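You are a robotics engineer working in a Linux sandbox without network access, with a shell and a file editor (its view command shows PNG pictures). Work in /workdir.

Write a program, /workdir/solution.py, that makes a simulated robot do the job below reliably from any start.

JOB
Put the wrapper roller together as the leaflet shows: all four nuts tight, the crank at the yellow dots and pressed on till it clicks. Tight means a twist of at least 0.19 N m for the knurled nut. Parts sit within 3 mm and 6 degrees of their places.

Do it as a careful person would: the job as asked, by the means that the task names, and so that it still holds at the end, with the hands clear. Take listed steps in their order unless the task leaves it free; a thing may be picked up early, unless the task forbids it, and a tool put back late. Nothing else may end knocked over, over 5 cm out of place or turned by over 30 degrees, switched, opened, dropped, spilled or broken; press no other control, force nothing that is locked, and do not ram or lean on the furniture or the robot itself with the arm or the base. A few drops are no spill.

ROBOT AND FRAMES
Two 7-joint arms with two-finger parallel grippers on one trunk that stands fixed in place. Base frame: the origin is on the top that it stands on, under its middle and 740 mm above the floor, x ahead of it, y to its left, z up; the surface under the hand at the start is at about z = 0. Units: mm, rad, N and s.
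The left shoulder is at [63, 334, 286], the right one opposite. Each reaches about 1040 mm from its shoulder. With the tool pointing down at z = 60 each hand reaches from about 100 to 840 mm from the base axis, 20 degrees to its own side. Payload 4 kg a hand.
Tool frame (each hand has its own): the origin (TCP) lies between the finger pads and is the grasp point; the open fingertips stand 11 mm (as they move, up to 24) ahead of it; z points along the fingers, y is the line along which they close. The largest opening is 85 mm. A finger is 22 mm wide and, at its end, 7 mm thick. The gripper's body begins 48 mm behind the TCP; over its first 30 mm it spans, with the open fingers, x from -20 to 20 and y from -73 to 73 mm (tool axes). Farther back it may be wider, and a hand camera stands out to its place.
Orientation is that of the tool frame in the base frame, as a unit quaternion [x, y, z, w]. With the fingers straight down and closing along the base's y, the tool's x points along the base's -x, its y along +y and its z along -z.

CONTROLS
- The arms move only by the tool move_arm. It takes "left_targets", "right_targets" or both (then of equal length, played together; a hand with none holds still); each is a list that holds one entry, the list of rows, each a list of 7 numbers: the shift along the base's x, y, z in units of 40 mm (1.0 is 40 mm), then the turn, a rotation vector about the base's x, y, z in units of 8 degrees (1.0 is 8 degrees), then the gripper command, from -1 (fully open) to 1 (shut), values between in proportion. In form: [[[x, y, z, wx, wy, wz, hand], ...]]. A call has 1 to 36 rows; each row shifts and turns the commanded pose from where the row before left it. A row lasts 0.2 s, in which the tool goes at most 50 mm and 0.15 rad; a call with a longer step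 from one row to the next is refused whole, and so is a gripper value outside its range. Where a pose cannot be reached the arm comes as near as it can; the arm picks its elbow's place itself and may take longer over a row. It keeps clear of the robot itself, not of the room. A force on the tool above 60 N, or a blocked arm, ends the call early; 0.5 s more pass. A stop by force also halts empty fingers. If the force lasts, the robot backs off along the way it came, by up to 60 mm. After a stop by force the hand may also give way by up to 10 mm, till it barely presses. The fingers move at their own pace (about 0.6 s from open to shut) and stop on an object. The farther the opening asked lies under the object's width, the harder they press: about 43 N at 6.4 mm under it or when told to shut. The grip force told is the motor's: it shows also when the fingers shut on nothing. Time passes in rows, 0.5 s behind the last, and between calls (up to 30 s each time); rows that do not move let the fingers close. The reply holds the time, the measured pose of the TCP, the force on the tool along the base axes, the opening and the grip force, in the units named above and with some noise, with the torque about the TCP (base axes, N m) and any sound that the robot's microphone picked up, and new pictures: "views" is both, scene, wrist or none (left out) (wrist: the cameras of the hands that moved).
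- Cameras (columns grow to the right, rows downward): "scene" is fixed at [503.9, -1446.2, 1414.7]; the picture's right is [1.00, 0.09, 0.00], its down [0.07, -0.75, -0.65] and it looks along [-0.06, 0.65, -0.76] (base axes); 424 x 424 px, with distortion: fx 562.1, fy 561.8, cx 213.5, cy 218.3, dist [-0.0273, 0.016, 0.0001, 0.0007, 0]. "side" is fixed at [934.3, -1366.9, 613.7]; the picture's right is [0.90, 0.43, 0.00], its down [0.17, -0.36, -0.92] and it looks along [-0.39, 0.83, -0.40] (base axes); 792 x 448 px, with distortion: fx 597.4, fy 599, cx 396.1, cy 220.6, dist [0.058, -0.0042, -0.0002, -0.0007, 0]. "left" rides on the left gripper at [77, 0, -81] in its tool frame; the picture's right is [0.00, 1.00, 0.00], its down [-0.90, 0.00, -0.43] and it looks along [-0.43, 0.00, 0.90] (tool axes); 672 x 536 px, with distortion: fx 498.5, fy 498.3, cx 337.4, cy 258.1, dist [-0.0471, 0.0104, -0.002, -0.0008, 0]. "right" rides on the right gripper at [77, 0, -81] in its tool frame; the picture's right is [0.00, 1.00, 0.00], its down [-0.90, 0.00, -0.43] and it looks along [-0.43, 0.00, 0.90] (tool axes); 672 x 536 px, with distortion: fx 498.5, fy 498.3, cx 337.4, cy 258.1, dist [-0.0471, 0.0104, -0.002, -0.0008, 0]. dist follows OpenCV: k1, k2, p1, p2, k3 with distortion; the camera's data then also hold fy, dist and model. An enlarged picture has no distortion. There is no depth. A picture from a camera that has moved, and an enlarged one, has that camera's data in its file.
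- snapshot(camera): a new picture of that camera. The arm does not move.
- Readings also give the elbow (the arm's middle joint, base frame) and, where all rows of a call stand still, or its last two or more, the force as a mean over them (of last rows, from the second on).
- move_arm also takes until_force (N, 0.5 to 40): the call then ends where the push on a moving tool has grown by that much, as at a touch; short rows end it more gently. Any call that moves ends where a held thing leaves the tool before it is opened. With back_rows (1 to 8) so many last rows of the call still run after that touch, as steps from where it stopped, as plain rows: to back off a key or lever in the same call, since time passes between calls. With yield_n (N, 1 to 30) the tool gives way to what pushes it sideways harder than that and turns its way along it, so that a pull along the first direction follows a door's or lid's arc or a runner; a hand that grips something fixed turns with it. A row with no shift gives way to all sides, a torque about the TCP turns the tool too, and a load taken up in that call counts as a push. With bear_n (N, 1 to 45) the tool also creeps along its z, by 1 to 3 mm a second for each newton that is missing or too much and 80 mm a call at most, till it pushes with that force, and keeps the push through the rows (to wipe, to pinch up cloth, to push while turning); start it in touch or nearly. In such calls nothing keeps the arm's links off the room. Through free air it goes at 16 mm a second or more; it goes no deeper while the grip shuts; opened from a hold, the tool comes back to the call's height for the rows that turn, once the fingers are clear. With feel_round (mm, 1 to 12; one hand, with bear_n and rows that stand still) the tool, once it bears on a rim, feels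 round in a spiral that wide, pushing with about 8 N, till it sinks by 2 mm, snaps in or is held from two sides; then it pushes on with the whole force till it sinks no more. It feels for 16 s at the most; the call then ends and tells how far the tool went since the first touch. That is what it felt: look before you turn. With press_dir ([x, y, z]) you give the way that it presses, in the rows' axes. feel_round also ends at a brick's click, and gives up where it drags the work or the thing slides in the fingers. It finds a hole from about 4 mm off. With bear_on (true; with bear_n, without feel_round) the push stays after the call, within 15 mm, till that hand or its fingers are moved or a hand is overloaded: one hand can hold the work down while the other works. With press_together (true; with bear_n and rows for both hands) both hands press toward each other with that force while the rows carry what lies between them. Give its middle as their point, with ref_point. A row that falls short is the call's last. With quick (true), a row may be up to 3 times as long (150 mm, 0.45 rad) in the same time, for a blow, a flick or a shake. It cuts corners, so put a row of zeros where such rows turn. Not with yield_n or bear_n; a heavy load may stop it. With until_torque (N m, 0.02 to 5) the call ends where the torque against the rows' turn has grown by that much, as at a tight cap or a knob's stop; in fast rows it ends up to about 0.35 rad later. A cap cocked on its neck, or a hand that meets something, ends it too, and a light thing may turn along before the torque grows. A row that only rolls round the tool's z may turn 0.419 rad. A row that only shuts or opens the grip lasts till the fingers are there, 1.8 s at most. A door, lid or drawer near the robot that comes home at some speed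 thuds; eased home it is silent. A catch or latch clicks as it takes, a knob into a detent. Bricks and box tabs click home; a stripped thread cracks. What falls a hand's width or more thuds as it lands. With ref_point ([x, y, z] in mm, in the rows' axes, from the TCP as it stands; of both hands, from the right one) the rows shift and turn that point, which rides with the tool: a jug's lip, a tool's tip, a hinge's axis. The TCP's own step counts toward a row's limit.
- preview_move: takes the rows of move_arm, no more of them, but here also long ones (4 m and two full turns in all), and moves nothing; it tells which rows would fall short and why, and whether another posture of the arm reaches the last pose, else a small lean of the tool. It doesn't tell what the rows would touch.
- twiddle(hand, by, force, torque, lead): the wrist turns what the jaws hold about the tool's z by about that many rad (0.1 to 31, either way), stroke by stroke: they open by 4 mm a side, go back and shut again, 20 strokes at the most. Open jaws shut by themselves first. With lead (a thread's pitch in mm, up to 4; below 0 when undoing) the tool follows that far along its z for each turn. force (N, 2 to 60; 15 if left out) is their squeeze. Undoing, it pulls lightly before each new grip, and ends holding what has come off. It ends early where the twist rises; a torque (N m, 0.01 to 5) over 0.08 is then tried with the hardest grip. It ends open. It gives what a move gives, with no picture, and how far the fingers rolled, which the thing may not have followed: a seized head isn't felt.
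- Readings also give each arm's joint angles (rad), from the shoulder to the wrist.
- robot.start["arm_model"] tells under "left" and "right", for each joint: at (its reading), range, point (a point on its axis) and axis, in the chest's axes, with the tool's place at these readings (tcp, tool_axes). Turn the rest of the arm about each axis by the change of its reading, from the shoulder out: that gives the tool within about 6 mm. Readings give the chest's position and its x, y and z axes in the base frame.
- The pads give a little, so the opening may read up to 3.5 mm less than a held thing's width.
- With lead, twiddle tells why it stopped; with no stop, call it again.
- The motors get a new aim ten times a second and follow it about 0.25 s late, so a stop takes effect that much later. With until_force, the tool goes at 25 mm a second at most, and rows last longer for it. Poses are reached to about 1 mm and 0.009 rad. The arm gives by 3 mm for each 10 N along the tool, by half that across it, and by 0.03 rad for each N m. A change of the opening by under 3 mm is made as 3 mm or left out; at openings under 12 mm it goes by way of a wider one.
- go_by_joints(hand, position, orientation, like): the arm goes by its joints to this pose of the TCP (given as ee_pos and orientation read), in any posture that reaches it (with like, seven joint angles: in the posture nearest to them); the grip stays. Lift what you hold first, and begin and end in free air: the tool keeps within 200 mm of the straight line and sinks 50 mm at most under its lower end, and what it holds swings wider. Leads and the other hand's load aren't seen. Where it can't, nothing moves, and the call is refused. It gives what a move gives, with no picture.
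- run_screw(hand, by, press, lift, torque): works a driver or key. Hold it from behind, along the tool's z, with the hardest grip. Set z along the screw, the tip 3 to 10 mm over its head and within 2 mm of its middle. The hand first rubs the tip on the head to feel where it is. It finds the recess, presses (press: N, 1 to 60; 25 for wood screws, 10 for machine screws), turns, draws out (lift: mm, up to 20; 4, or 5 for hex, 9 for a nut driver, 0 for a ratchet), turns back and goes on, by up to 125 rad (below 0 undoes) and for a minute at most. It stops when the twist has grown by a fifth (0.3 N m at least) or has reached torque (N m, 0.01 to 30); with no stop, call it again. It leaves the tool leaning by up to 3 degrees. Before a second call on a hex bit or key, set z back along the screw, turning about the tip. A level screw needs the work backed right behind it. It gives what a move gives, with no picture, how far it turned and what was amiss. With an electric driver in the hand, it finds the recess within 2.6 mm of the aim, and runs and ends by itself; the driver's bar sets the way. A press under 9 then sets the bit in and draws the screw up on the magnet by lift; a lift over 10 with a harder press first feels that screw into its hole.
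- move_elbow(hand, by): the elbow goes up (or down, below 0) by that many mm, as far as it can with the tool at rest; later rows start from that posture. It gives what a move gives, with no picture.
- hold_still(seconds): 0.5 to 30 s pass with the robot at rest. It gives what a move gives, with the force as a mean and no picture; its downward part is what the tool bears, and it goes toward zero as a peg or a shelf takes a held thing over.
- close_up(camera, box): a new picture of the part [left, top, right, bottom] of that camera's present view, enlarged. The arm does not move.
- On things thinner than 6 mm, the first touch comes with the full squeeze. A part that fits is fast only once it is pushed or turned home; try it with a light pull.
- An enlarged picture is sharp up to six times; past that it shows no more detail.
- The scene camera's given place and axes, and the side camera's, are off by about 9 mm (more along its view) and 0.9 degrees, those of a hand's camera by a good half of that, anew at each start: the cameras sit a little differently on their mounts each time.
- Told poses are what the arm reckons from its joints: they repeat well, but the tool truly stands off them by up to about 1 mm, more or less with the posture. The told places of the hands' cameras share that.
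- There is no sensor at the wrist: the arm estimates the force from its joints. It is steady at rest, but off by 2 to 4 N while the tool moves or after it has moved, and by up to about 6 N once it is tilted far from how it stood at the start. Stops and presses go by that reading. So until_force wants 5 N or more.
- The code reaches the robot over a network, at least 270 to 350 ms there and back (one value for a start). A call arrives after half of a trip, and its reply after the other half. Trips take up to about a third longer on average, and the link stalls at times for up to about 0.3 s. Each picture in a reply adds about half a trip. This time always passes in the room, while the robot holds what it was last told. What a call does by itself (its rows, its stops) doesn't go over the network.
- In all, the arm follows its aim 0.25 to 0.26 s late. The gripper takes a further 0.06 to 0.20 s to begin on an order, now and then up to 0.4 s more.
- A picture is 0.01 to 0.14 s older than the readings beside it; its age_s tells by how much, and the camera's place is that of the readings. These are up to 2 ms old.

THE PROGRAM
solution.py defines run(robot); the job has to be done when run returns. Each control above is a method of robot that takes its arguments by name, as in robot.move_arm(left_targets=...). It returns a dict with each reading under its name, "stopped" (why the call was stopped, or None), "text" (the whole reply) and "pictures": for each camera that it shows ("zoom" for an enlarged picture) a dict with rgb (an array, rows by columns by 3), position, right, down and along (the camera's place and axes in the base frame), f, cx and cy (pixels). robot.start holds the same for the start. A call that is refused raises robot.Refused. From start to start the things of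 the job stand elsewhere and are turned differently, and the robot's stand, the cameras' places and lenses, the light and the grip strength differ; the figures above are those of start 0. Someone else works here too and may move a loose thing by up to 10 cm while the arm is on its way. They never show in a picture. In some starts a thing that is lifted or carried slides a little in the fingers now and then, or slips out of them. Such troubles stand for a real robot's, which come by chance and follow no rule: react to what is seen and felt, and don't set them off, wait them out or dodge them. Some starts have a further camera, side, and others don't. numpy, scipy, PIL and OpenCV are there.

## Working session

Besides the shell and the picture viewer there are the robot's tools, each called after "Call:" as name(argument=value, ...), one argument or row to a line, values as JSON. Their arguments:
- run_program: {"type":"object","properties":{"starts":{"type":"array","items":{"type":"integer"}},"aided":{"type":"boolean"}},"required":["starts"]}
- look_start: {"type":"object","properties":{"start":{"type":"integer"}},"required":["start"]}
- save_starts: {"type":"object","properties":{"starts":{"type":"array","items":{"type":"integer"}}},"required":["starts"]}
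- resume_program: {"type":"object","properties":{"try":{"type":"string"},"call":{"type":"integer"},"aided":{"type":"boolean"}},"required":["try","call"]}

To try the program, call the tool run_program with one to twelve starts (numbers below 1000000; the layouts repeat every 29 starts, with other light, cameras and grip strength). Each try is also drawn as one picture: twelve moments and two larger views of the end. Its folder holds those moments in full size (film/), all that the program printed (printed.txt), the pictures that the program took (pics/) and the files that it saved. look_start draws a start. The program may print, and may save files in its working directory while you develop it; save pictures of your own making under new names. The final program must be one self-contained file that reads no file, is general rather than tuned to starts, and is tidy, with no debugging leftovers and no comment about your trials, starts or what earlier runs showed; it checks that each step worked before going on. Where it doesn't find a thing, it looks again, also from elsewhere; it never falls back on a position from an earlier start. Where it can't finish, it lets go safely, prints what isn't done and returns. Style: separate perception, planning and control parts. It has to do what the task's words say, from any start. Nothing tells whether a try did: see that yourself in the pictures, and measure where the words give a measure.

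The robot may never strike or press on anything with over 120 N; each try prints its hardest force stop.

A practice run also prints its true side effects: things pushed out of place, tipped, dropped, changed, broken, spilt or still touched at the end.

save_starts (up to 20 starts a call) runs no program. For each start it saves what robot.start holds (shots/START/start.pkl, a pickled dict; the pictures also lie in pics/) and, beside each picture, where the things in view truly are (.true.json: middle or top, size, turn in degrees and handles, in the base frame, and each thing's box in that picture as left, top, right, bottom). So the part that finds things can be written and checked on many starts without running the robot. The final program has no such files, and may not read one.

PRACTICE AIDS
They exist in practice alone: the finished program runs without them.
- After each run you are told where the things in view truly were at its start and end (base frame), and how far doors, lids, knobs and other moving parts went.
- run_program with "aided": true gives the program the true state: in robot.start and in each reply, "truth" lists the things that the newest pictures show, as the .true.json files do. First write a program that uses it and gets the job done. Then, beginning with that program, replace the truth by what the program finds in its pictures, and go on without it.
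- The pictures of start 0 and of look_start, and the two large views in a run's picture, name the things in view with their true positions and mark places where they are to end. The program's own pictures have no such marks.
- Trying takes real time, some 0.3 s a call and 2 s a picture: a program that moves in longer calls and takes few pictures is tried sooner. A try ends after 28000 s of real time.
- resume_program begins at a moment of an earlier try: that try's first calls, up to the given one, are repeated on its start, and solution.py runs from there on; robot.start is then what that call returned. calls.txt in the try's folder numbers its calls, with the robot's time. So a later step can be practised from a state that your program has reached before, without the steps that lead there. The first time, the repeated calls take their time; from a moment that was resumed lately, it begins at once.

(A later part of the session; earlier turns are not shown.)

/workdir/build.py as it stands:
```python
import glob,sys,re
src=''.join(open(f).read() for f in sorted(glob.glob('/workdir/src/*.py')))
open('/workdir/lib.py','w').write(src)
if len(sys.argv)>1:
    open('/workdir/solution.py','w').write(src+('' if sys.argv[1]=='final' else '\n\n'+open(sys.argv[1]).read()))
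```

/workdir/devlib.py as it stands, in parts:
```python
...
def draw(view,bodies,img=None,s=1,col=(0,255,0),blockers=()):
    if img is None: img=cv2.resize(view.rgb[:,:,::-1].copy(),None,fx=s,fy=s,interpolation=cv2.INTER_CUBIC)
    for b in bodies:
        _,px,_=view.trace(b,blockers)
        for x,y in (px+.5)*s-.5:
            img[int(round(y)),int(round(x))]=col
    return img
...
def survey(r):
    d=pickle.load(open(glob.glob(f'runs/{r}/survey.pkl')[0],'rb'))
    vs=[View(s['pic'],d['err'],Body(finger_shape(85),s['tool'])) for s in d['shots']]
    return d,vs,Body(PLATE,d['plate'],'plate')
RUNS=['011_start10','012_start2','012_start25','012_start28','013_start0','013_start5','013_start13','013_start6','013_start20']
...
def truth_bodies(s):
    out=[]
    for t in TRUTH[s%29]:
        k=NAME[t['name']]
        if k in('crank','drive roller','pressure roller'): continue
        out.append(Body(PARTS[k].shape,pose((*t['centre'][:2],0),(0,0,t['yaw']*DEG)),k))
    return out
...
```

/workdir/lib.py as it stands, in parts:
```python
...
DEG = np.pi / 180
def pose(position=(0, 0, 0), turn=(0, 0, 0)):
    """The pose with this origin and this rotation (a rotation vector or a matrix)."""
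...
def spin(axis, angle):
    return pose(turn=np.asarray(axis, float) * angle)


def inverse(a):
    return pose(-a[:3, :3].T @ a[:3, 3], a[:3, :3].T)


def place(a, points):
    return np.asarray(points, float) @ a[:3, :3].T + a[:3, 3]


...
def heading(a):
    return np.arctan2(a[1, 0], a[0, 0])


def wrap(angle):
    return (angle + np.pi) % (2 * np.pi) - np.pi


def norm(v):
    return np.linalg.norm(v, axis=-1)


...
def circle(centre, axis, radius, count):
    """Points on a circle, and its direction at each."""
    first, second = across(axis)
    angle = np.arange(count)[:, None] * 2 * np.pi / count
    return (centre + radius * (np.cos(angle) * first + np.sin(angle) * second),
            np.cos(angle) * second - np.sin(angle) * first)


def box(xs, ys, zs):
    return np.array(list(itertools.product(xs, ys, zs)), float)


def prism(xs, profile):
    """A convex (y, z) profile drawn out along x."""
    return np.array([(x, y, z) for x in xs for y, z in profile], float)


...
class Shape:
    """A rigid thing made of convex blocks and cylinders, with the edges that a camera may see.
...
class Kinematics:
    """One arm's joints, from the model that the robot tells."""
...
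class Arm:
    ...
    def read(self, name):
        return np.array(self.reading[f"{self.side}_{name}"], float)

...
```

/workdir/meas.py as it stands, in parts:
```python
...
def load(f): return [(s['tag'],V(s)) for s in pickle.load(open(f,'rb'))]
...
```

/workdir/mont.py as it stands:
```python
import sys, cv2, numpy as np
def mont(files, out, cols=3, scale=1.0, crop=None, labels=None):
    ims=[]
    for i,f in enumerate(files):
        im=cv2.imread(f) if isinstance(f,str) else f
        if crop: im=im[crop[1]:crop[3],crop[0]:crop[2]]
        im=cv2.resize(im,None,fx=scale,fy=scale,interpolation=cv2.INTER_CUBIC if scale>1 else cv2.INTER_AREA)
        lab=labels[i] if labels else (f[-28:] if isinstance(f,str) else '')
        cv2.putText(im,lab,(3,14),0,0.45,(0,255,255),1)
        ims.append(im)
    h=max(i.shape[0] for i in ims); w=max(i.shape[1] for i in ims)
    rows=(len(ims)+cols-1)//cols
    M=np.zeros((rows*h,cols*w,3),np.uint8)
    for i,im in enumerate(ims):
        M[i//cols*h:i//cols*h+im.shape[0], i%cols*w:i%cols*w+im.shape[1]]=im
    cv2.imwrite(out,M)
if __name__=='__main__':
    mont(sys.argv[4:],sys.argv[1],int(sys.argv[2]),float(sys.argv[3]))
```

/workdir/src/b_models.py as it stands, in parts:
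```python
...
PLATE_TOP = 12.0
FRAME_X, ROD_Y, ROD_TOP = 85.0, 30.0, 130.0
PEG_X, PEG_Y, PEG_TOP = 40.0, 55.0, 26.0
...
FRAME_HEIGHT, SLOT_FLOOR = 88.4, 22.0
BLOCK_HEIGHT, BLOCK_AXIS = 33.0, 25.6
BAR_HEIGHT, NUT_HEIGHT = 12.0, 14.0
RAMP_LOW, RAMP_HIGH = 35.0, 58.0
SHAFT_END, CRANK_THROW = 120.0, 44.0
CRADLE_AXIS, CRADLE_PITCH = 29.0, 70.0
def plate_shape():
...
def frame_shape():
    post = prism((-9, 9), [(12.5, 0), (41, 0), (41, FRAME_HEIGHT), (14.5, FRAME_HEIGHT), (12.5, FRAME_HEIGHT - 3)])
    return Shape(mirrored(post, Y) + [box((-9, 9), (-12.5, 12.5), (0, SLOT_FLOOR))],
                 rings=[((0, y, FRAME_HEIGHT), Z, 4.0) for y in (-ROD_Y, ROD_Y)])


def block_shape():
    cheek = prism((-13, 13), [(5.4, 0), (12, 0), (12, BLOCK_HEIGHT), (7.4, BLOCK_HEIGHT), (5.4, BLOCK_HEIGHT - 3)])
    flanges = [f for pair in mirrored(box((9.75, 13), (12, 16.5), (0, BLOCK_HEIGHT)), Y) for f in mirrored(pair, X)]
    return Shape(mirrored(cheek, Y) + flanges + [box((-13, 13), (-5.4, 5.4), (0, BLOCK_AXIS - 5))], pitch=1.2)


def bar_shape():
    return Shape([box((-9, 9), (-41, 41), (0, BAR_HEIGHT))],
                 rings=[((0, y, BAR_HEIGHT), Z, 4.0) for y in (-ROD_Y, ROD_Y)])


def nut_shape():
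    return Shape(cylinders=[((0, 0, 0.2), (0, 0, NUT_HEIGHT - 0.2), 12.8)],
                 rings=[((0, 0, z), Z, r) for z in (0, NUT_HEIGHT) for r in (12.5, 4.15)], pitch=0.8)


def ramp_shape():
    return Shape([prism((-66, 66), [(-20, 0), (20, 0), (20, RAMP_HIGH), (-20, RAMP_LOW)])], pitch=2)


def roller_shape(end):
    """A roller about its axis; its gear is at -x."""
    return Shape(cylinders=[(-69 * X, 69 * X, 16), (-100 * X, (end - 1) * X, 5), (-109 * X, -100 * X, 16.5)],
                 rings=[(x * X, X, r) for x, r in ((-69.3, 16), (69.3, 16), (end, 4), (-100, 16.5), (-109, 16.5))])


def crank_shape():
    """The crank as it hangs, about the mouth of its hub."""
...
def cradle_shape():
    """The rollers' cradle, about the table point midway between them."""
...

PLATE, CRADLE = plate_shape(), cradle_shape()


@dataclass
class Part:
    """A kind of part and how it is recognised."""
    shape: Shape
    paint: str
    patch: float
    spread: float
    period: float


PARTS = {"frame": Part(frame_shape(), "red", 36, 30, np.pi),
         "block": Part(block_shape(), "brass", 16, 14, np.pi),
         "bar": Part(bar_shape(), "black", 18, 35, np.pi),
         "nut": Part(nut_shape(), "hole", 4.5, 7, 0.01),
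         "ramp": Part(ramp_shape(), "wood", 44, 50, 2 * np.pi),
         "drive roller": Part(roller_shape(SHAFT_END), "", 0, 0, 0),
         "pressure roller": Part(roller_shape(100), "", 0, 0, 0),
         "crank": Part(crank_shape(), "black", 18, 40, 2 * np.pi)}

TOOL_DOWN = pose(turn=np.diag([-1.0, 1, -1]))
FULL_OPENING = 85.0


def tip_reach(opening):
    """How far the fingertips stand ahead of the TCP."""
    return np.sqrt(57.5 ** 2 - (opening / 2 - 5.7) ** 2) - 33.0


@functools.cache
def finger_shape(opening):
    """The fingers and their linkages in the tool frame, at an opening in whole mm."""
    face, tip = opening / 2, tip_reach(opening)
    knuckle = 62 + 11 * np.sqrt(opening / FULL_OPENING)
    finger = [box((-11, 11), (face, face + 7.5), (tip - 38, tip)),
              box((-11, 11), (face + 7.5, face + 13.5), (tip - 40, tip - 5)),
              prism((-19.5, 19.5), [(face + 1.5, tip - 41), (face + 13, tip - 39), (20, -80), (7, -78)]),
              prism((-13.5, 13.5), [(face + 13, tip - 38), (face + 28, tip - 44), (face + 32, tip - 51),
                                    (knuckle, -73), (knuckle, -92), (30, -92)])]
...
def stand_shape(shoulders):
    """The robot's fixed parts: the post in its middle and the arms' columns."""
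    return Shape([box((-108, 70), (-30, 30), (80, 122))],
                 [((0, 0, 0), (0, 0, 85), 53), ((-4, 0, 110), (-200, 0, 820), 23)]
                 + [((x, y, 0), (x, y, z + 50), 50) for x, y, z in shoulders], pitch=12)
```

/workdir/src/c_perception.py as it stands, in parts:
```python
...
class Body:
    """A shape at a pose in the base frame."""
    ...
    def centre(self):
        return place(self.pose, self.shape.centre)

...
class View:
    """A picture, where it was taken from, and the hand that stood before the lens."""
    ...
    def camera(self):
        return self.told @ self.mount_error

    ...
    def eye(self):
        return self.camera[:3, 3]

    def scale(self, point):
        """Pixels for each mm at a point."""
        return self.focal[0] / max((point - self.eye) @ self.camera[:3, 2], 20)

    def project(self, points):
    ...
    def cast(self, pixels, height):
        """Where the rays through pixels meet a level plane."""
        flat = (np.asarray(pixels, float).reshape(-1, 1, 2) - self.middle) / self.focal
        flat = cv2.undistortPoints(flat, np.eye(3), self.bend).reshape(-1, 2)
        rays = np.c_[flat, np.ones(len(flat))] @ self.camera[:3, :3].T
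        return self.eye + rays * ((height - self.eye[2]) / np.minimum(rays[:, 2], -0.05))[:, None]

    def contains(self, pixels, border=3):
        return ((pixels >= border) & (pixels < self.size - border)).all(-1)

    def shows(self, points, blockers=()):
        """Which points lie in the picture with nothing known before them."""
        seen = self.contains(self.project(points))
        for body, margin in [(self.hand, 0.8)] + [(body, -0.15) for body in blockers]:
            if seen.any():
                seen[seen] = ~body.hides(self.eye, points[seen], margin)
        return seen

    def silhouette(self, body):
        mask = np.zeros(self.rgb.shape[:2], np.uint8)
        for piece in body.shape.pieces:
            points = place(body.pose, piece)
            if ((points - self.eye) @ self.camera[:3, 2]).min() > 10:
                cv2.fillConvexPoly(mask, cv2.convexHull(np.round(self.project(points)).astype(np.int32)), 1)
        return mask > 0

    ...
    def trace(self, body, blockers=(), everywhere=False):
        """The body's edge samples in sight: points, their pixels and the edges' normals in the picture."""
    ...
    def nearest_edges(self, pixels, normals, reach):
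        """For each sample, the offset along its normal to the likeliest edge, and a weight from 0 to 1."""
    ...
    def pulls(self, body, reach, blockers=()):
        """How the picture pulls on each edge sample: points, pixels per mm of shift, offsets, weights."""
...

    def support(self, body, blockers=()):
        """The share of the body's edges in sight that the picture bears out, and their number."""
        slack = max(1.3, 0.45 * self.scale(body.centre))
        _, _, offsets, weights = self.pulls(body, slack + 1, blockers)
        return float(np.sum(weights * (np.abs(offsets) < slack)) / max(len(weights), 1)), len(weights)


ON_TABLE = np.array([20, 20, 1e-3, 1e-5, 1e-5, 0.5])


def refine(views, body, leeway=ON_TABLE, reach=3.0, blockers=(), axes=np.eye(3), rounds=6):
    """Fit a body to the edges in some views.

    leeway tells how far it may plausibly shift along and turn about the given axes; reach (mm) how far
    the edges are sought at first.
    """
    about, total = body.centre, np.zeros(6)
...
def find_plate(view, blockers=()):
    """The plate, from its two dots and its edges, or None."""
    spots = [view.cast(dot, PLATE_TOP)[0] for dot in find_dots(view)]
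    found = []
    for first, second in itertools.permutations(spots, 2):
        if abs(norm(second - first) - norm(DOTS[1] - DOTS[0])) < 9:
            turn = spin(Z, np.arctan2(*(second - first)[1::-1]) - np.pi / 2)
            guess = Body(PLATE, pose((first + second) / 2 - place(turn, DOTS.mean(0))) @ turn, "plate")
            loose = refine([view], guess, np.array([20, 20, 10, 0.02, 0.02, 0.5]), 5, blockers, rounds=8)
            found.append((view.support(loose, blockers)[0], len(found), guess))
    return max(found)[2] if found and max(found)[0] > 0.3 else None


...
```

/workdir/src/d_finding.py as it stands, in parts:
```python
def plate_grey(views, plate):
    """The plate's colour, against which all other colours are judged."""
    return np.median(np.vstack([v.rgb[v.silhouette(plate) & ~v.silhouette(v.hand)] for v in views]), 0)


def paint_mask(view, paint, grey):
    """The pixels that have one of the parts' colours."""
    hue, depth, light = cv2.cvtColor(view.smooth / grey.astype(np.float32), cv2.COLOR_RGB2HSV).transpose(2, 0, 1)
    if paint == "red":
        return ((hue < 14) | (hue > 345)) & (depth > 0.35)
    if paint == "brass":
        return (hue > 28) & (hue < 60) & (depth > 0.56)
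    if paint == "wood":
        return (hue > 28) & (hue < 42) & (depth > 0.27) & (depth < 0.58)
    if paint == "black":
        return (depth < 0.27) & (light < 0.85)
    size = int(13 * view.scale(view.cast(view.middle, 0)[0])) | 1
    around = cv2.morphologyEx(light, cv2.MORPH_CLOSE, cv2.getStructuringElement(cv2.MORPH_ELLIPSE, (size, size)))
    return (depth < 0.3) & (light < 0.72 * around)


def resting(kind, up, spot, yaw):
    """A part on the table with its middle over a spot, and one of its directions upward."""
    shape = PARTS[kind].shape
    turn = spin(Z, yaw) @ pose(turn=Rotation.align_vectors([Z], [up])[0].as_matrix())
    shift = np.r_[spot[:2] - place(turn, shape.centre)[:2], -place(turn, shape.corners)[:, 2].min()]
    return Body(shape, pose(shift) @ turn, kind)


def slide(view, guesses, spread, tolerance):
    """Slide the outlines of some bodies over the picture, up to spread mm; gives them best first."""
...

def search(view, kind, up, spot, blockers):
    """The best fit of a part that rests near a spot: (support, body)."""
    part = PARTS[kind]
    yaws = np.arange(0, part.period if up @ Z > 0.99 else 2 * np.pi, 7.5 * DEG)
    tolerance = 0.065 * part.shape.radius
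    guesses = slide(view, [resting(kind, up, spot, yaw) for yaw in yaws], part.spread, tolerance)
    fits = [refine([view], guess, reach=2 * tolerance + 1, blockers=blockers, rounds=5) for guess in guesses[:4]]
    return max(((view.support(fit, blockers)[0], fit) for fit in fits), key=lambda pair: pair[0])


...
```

View /workdir/v/a.png

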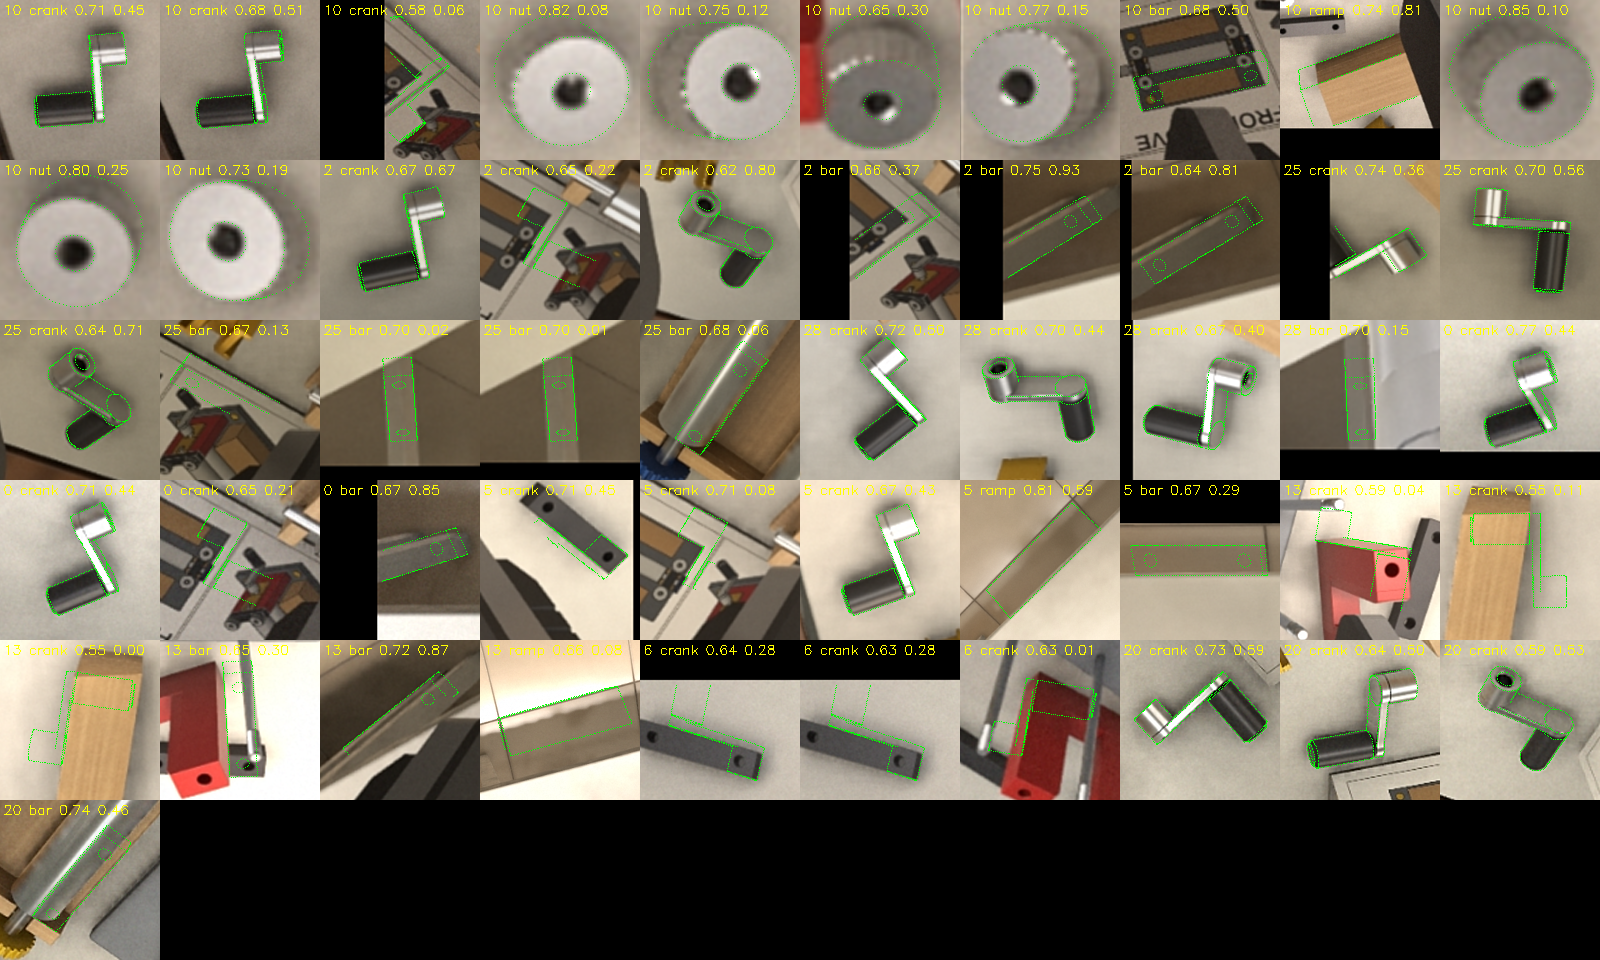

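```bash
cd /workdir; cat > t3.py <<'E'
from devlib import *
ims=[]
for r in RUNS:
    d,vs,plate=survey(r)
    U,W=np.meshgrid(np.arange(-520,520,2.),np.arange(460,-100,-2.)); P=place(plate.pose,np.c_[U.ravel(),W.ravel(),0*U.ravel()])
    best=np.full(len(P),1e9); out=np.zeros((len(P),3),np.uint8)
    for v in vs:
        px=v.project(P); ok=v.contains(px)&((P-v.eye)@v.camera[:3,2]>50); i=np.clip(np.round(px).astype(int),0,v.size-1)
        ok&=~cv2.dilate(v.silhouette(v.hand).astype(np.uint8),np.ones((15,15)))[i[:,1],i[:,0]].astype(bool)
        c=norm((P-v.eye)[:,:2]); m=ok&(c<best); out[m]=v.rgb[i[m,1],i[m,0],::-1]; best[m]=c[m]
    im=out.reshape(*U.shape,3).copy()
    for u in range(-500,501,100): im[::3,(u+520)//2]=(255,0,0)
    for w in range(0,401,100): im[(460-w)//2,::3]=(255,0,0)
    ims.append(im); print(r,place(spin(Z,45*DEG),plate.pose[:3,3]))
mont(ims,'v/a.png',3,1,labels=RUNS)
E
python3 t3.py
```

```text
011_start10 [525.17 -20.46   0.24]
012_start2 [525.43 -19.25   0.29]
012_start25 [324.44  79.97   0.9 ]
012_start28 [374.42  29.77   0.55]
013_start0 [475.55  79.95   0.37]
013_start5 [425.35  80.25   0.53]
013_start13 [424.56  80.15   0.45]
013_start6 [425.58  79.76   0.33]
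013_start20 [425.19  80.97   0.08]
```

View /workdir/v/a.png

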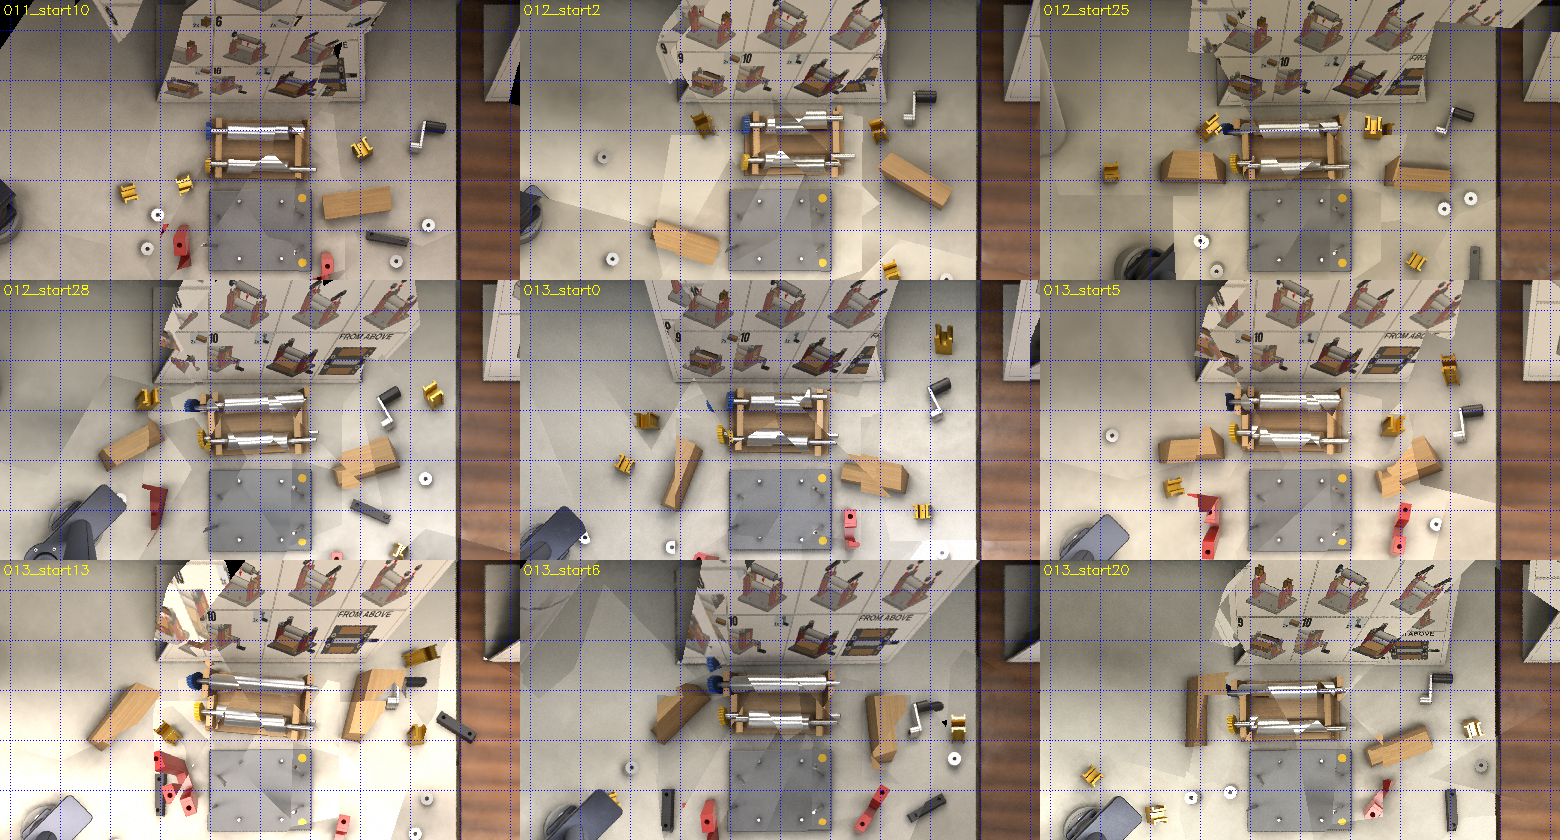

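```bash
cd /workdir; cat > t3.py <<'E'
from devlib import *
ims=[]
def board(w,lean,L,v0):
    c,s=np.sin(lean),np.cos(lean)
    return Shape([prism((-w/2,w/2),[(v0,0),(v0+L*c,L*s),(v0+L*c,0)])],pitch=3)
for r,u in (('013_start13',0),('013_start20',80)):
    d,vs,plate=survey(r)
    b=Body(board(420,30*DEG,330,255),plate.pose@pose((u,0,0)))
    vv=sorted(vs,key=lambda v:-len(v.trace(b)[0]))[:2]
    ims+=[draw(v,[b]) for v in vv]
    st=pickle.load(open(f"shots/{r.split('start')[1]}/start.pkl",'rb'))
    v=View(st['pictures']['scene'],np.eye(4),Body(finger_shape(85),pose((0,0,-3000))))
    ims.append(cv2.resize(draw(v,[b,plate],s=2),(672,536)))
mont(ims,'v/a.png',3,0.8)
E
python3 t3.py
```

```text
(no output)
```

View /workdir/v/a.png

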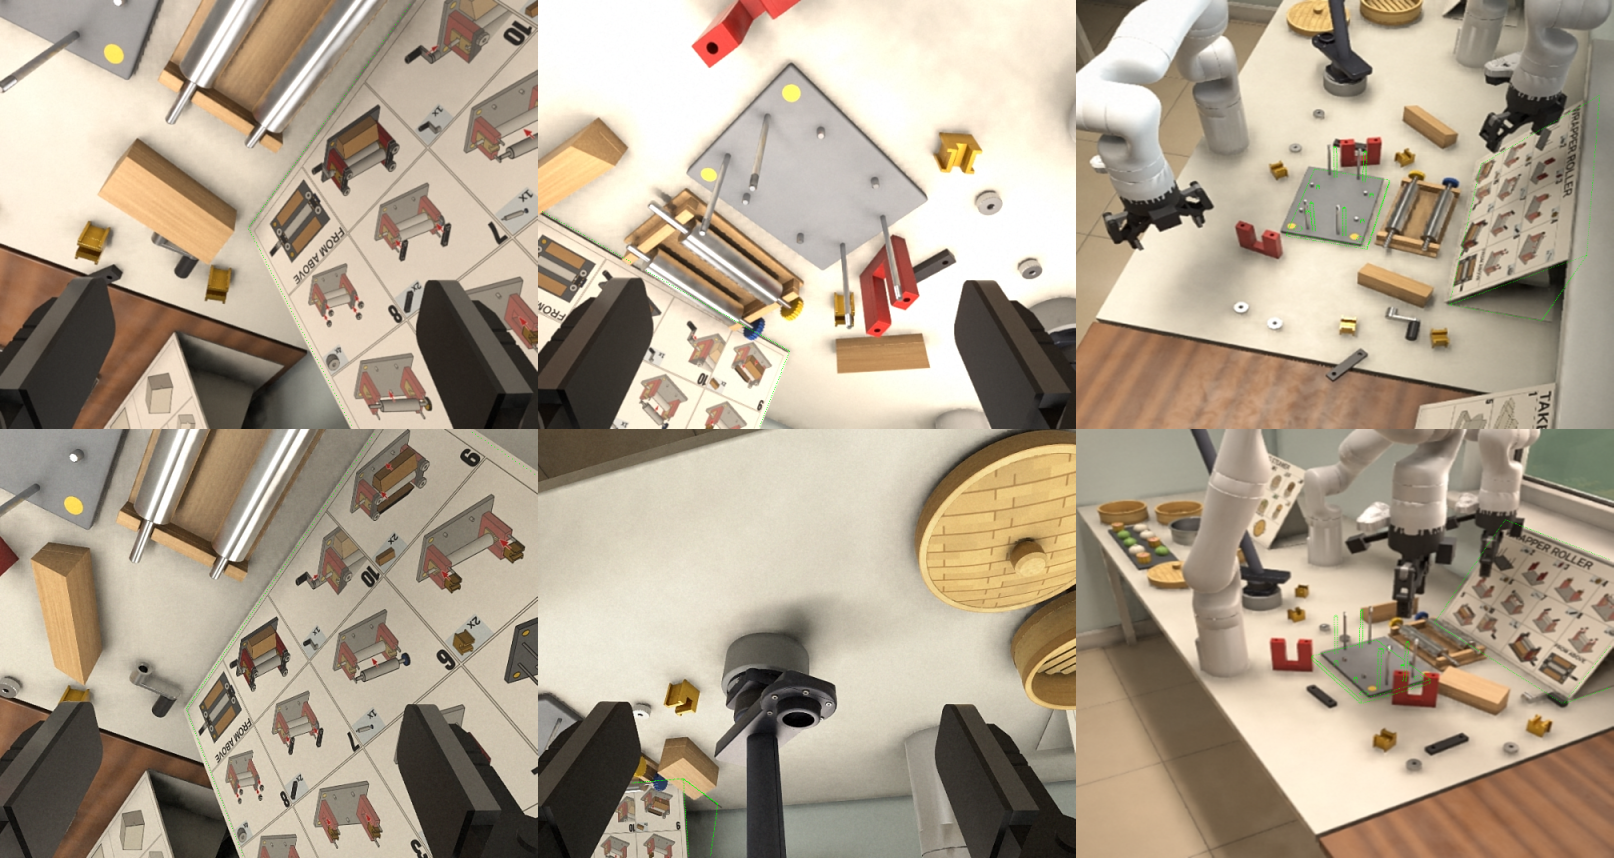

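```bash
cd /workdir
python3 - <<'E'
p='/workdir/src/b_models.py'; s=open(p).read()
a=s.index('PLATE, CRADLE = '); b=s.index('TOOL_DOWN =')
s=s[:a]+'''PLATE, CRADLE = plate_shape(), cradle_shape()
LEAFLET = Shape([prism((-210, 210), [(0, 0), (165, 286), (165, 0)])], pitch=4)
WALL = Shape([box((-900, 900), (165, 300), (0, 900))], pitch=100)
CRADLE_Y, LEAFLET_Y = 165.0, 255.0


@dataclass
class Pinch:
    """Where a part may be gripped: the jaws close along an axis and reach down past a point by some depth."""
    point: tuple
    axis: np.ndarray
    width: float
    depth: float
    cost: float = 0.0


@dataclass
class Part:
    """A kind of part.

    It is sought by patches of its paint, of about this size and up to spread mm from its middle. It looks
    the same after each of its turns, and may lie with any of its rests upward; it is laid out on the first.
    """
    shape: Shape
    paint: str
    patch: float
    spread: float
    turns: list
    rests: list
    pinches: list


NO_TURN, HALF_TURN = [np.eye(4)], [np.eye(4), spin(Z, np.pi)]
ROLLER_PINCHES = [Pinch((x, 0, 0), Y, 32, 9, abs(x) / 50) for x in (0, -20, 20)]
PARTS = {
    "frame": Part(frame_shape(), "red", 36, 30, HALF_TURN, [Z, X, Y, -Z],
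                  [Pinch((0, y, 72), axis, width, 15, cost) for y in (-26.75, 26.75)
                   for axis, width, cost in ((X, 18, 0), (Y, 28.5, 0.6))]),
    "block": Part(block_shape(), "brass", 16, 14, HALF_TURN, [Z, X, Y, -Z],
                  [Pinch((0, 0, 24), X, 26, 9), Pinch((0, 0, 24), Y, 33, 9, 1.0)]),
    "bar": Part(bar_shape(), "black", 18, 35, HALF_TURN, [Z, X],
                [Pinch((0, y, 7), X, 18, 5) for y in (-30, 0, 30)]),
    "nut": Part(nut_shape(), "hole", 4.5, 7, [spin(Z, a * DEG) for a in range(0, 360, 30)], [Z, X],
                [Pinch((0, 0, 8), spin(Z, a * DEG)[:3, 0], 26, 6) for a in range(0, 180, 30)]),
    "ramp": Part(ramp_shape(), "wood", 44, 50, NO_TURN, [Z, Y, -Y],
                 [Pinch((x, 0, RAMP_LOW), Y, 40, 7, abs(x) / 50) for x in (0, -20, 20)]),
    "drive roller": Part(roller_shape(SHAFT_END), "brass", 12, 20, NO_TURN, [Z], ROLLER_PINCHES),
    "pressure roller": Part(roller_shape(100), "blue", 12, 20, NO_TURN, [Z], ROLLER_PINCHES),
    "crank": Part(crank_shape(), "black", 18, 40, [spin(X, -np.pi / 2), spin(X, np.pi / 2)], [Y, -Y],
                  [Pinch((40, 0, -CRANK_THROW), Z, 20, 8)]),
}


@dataclass(eq=False)
class Step:
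    """One part going to its seat on the plate.

    It meets its guides (earlier steps, or else the plate) at entry mm from the seat, and is clear of
    everything at clear mm.
    """
    name: str
    kind: str
    seat: np.ndarray
    entry: float
    clear: float
    guides: tuple = ()


def leaflet_steps():
    """The steps in the leaflet's order."""
    ends = {"far": -FRAME_X, "dotted": FRAME_X}
    frame_top = PLATE_TOP + FRAME_HEIGHT
    steps = [Step(f"{end} frame", "frame", pose((x, 0, PLATE_TOP)), ROD_TOP - PLATE_TOP, ROD_TOP - PLATE_TOP)
             for end, x in ends.items()]
    for level, roller, z in (("lower", "drive roller", PLATE_TOP + SLOT_FLOOR),
                             ("upper", "pressure roller", PLATE_TOP + SLOT_FLOOR + BLOCK_HEIGHT)):
        steps += [Step(f"{level} {end} block", "block", pose((x, 0, z)), frame_top - z, frame_top - z,
                       (f"{end} frame",)) for end, x in ends.items()]
        entry = BLOCK_HEIGHT - BLOCK_AXIS + 16.5
        steps += [Step(roller, roller, pose((0, 0, z + BLOCK_AXIS)), entry, entry,
                       tuple(f"{level} {end} block" for end in ends))]
    steps += [Step(f"{end} bar", "bar", pose((x, 0, frame_top)), ROD_TOP - frame_top, ROD_TOP - frame_top)
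              for end, x in ends.items()]
    thread = ROD_TOP - frame_top - BAR_HEIGHT
    steps += [Step(f"{end} {side} nut", "nut", pose((x, y, frame_top + BAR_HEIGHT)), thread, thread)
              for end, x in ends.items() for side, y in (("front", -ROD_Y), ("back", ROD_Y))]
    steps += [Step(f"{side} ramp", "ramp", pose((0, y, PLATE_TOP)) @ spin(Z, turn), PEG_TOP - PLATE_TOP, PEG_TOP - PLATE_TOP)
              for side, y, turn in (("front", -PEG_Y, 0), ("back", PEG_Y, np.pi))]
    return steps + [Step("crank", "crank", pose((SHAFT_END - 17, 0, PLATE_TOP + SLOT_FLOOR + BLOCK_AXIS)), 17, 17,
                         ("drive roller",))]


STEPS = leaflet_steps()

'''+s[b:]
open(p,'w').write(s)

p='/workdir/src/c_perception.py'; s=open(p).read()
a=s.index('    def support('); b=s.index('ON_TABLE =')
s=s[:a]+'''    def support(self, body, blockers=()):
        """The share of the body's edges in sight that the picture bears out; each direction counts alike."""
        _, pixels, normals = self.trace(body, blockers)
        if not len(pixels):
            return 0.0
        slack = max(1.3, 0.45 * self.scale(body.centre))
        offsets, weights = self.nearest_edges(pixels, normals, slack + 1)
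        alike = (np.abs(normals @ normals.T) > 0.92).mean(1)
        return float(np.average(weights * (np.abs(offsets) < slack), weights=1 / (alike + 0.08)))

    def sight(self, body, blockers=()):
        """The share of the edges on the body's near side that are in sight."""
        return float(self.shows(self.trace(body, everywhere=True)[0], blockers).mean())


'''+s[b:]
s=s.replace("view.support(loose, blockers)[0]","view.support(loose, blockers)")
open(p,'w').write(s)

p='/workdir/src/d_finding.py'; s=open(p).read()
a=s.index('def search(')
s=s[:a]+'''def best_fit(view, guesses, spread, blockers, leeway=ON_TABLE):
    """The best of some guesses, slid over the picture and refined: (support, body)."""
    tolerance = min(0.065 * guesses[0].shape.radius, 5)
    fits = [refine([view], guess, leeway, 2 * tolerance + 1, blockers, rounds=5)
            for guess in slide(view, guesses, spread, tolerance)[:4]]
    return max(((view.support(fit, blockers), fit) for fit in fits), key=lambda pair: pair[0])


def find_parts(view, kind, rests, grey, known, allowed):
    """Parts of one kind that a view shows beside the known bodies, at spots that a test allows."""
    part = PARTS[kind]
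    painted = paint_mask(view, part.paint, grey)
    free = np.ones(painted.shape, np.uint8)
    for body in [view.hand] + known:
        free[view.silhouette(body)] = 0
    left = painted * cv2.erode(free, np.ones((5, 5))).astype(np.float32)
    blur = 0.5 * part.patch * view.scale(view.cast(view.middle, 0)[0])
    found = []
    for _ in range(25):
        _, peak, _, pixel = cv2.minMaxLoc(cv2.GaussianBlur(left, (0, 0), blur))
        if peak < 0.3:
            break
        cv2.circle(left, pixel, int(2.5 * blur), 0, -1)
        fits = []
        for up in rests:
            spot = view.cast(pixel, resting(kind, up, np.zeros(3), 0).centre[2])[0]
            yaws = np.arange(0, 2 * np.pi / (len(part.turns) if up @ Z > 0.99 else 1), 7.5 * DEG)
            if allowed(spot):
                fits.append(best_fit(view, [resting(kind, up, spot, yaw) for yaw in yaws], part.spread, known))
        support, body = max(fits, key=lambda pair: pair[0], default=(0, None))
        if support > 0.3:
            inside = view.silhouette(body)
            found.append((support, body, view.sight(body, known), painted[inside & (free > 0)].mean() if (inside & (free > 0)).any() else 0, peak))
            if support > 0.5:
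                left[cv2.dilate(inside.astype(np.uint8), np.ones((7, 7))) > 0] = 0
    return found


def find_leaflet(views, plate):
    """The leaflet on its stand behind the plate."""
    guesses = [Body(LEAFLET, plate.pose @ pose((x, LEAFLET_Y, 0)), "leaflet") for x in range(-120, 121, 8)]
    views = sorted(views, key=lambda view: -view.sight(guesses[len(guesses) // 2]))[:4]

    def evidence(body):
        return sum(view.pulls(body, 4 * view.scale(body.centre))[3].sum() for view in views)

    return refine(views, max(guesses, key=evidence), reach=8)


def find_rollers(view, plate, grey):
    """The cradle and the two rollers in it, or None."""
    guesses = [Body(CRADLE, plate.pose @ pose((0, CRADLE_Y, 0)) @ spin(Z, yaw * DEG), "cradle") for yaw in range(-12, 13, 3)]
    support, cradle = best_fit(view, guesses, 60, [])
    berths = [cradle.pose @ pose((0, y * CRADLE_PITCH / 2, CRADLE_AXIS)) @ turn for y in (-1, 1) for turn in HALF_TURN]
    found = [cradle]
    for kind in ("drive roller", "pressure roller"):
        painted = paint_mask(view, PARTS[kind].paint, grey)
        gears = [painted[view.silhouette(Body(GEAR, berth))] for berth in berths]
        shares = [gear.mean() if len(gear) else 0 for gear in gears]
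        guess = Body(PARTS[kind].shape, berths[int(np.argmax(shares))], kind)
        found.append(refine([view], guess, np.array([5, 1, 1e-3, 1e-5, 1e-5, 0.01]), 5, [cradle], guess.pose[:3, :3]))
        print(kind, np.round(shares,2), round(view.support(found[-1],[cradle]),2), place(inverse(cradle.pose),found[-1].pose[:3,3]),end=' ')
    print(round(support,2), place(inverse(plate.pose),cradle.pose[:3,3]))
    return found
'''
s=s.replace('''    if paint == "black":''','''    if paint == "blue":
        return (hue > 195) & (hue < 245) & (depth > 0.3)
    if paint == "black":''')
open(p,'w').write(s)
p='/workdir/src/b_models.py'; s=open(p).read()
s=s.replace("LEAFLET = Shape","GEAR = Shape(cylinders=[(-109 * X, -100 * X, 16.5)])\nLEAFLET = Shape")
open(p,'w').write(s)
E
python3 build.py
cat > t2.py <<'E'
from devlib import *
import sys,time
out=[]
for r in RUNS[int(sys.argv[1])::2]:
    d,vs,plate=survey(r); s=int(r.split('start')[1]); tb=truth_bodies(s); grey=plate_grey(vs[1:7],plate)
    K=Kinematics(d['start'],'right'); stand=Body(stand_shape([K.shoulder,Kinematics(d['start'],'left').shoulder]),np.eye(4))
    back=inverse(plate.pose); t0=time.time()
    lf=find_leaflet(vs,plate); print(r,'leaflet',place(back,lf.pose[:3,3]),heading(back@lf.pose)/DEG)
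    g=Body(CRADLE,plate.pose@pose((0,165,0))); v=max(vs,key=lambda v:v.sight(g)); known=[plate,stand,lf]+find_rollers(v,plate,grey)
    def allowed(p):
        u,w,_=place(back,p); return abs(u)<560 and -400<w<400
    for i,v in enumerate(vs):
        for kind in ('frame','ramp','block','bar','nut','crank'):
            for sup,b,share,paint,peak in find_parts(v,kind,[Z] if kind!='crank' else [Y,-Y],grey,known,allowed):
                near=[t for t in tb if t.kind==kind and norm(t.centre-b.centre)<12]; n=len(PARTS[kind].turns)
                e=None if not near else (b.centre-near[0].centre, wrap((heading(b.pose)-heading(near[0].pose))*(n if kind!='nut' else 0))/n/DEG)
                out.append(dict(r=r,i=i,kind=kind,sup=sup,share=share,paint=paint,peak=peak,e=e,pose=b.pose))
    print(r,len(vs),time.time()-t0,flush=True)
pickle.dump(out,open(f'det{sys.argv[1]}.pkl','wb'))
E
export OMP_NUM_THREADS=1 OPENBLAS_NUM_THREADS=1; (timeout 550 python3 t2.py 0 >o0 & timeout 550 python3 t2.py 1 >o1; wait); cat o0 o1
cat > t3.py <<'E'
from devlib import *
D=pickle.load(open('det0.pkl','rb'))+pickle.load(open('det1.pkl','rb'))
img=np.full((640,960,3),255,np.uint8)
for n,k in enumerate(('frame','ramp','block','bar','nut','crank')):
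    ox,oy=n%3*320+10,n//3*320+10
    for g in range(11): cv2.line(img,(ox+g*30,oy),(ox+g*30,oy+300),(225,)*3); cv2.line(img,(ox,oy+g*30),(ox+300,oy+g*30),(225,)*3)
    cv2.putText(img,k,(ox,oy+14),0,.5,(0,0,0))
    for d in D:
        if d['kind']!=k: continue
        good=d['e'] is not None and norm(d['e'][0])<3 and abs(d['e'][1])<3
        c=(0,160,0) if good else (255,100,0) if d['e'] is not None else (0,0,255)
        cv2.circle(img,(int(ox+300*d['sup']),int(oy+300*d['paint'])),2,c,-1 if d['share']>.7 else 1)
cv2.imwrite('v/a.png',img)
E
python3 t3.py
```

```text
011_start10 leaflet [ -0.47 258.85   0.  ] 0.19953805961931786
drive roller [0.7 0.  0.  0. ] 0.71 [  0.23 -35.16  29.  ] pressure roller [0.   0.   0.56 0.  ] 0.73 [ 0.24 34.82 29.  ] 0.57 [ -1.79 161.91  -0.  ]
011_start10 14 37.830426931381226
012_start25 leaflet [ 45.83 252.96   0.  ] 0.699531355631249
drive roller [0.69 0.   0.   0.  ] 0.71 [  0.29 -35.26  29.  ] pressure roller [0.   0.   0.57 0.  ] 0.7 [-0.1  34.83 29.  ] 0.6 [-16.65 161.86  -0.  ]
012_start25 14 42.999969244003296
013_start0 leaflet [ -0.44 255.33   0.  ] 0.3083836748153662
drive roller [0.63 0.   0.   0.  ] 0.69 [  0.43 -35.18  29.  ] pressure roller [0.   0.   0.55 0.  ] 0.66 [ 0.28 35.06 29.  ] 0.63 [ -2.4  173.23  -0.  ]
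013_start0 17 52.09407591819763
013_start13 leaflet [  3.03 257.57  -0.  ] -0.3539518237307712
drive roller [0.59 0.   0.   0.  ] 0.72 [  0.89 -35.39  29.  ] pressure roller [0.   0.   0.54 0.  ] 0.7 [ 0.66 34.67 29.  ] 0.68 [ -4.63 169.87  -0.  ]
013_start13 14 46.51363706588745
013_start20 leaflet [ 86.84 253.38   0.  ] 0.004904424142895067
drive roller [0.68 0.   0.   0.  ] 0.72 [  0.73 -35.46  29.  ] pressure roller [0.   0.   0.55 0.  ] 0.67 [ 0.93 34.35 29.  ] 0.62 [-20.55 157.8   -0.  ]
013_start20 16 43.637638092041016
012_start2 leaflet [  2.59 256.07   0.  ] -0.24050484673217526
drive roller [0.7 0.  0.  0. ] 0.69 [  0.23 -35.03  29.  ] pressure roller [0.   0.   0.61 0.  ] 0.72 [ 0.28 34.92 29.  ] 0.65 [ 26.54 169.89  -0.  ]
012_start2 14 38.227752685546875
012_start28 leaflet [ -3.63 255.93  -0.  ] -0.23006879214418352
drive roller [0.7 0.  0.  0. ] 0.8 [  0.13 -34.95  29.  ] pressure roller [0.   0.   0.56 0.  ] 0.67 [ 0.32 34.94 29.  ] 0.7 [ -4.35 171.5   -0.  ]
012_start28 15 65.85178565979004
013_start5 leaflet [  1.98 257.18  -0.  ] -0.15266022941839133
drive roller [0.63 0.   0.   0.  ] 0.75 [  0.28 -34.81  29.  ] pressure roller [0.   0.   0.53 0.  ] 0.68 [ 0.77 35.06 29.  ] 0.6 [-16.14 175.79  -0.  ]
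013_start5 17 63.62013101577759
013_start6 leaflet [  3.86 252.52  -0.  ] 0.2918216797868439
drive roller [0.69 0.   0.   0.  ] 0.67 [  0.34 -35.47  29.  ] pressure roller [0.   0.   0.55 0.  ] 0.64 [ 0.44 34.34 29.  ] 0.57 [  0.57 171.61  -0.  ]
013_start6 15 45.02500534057617
```

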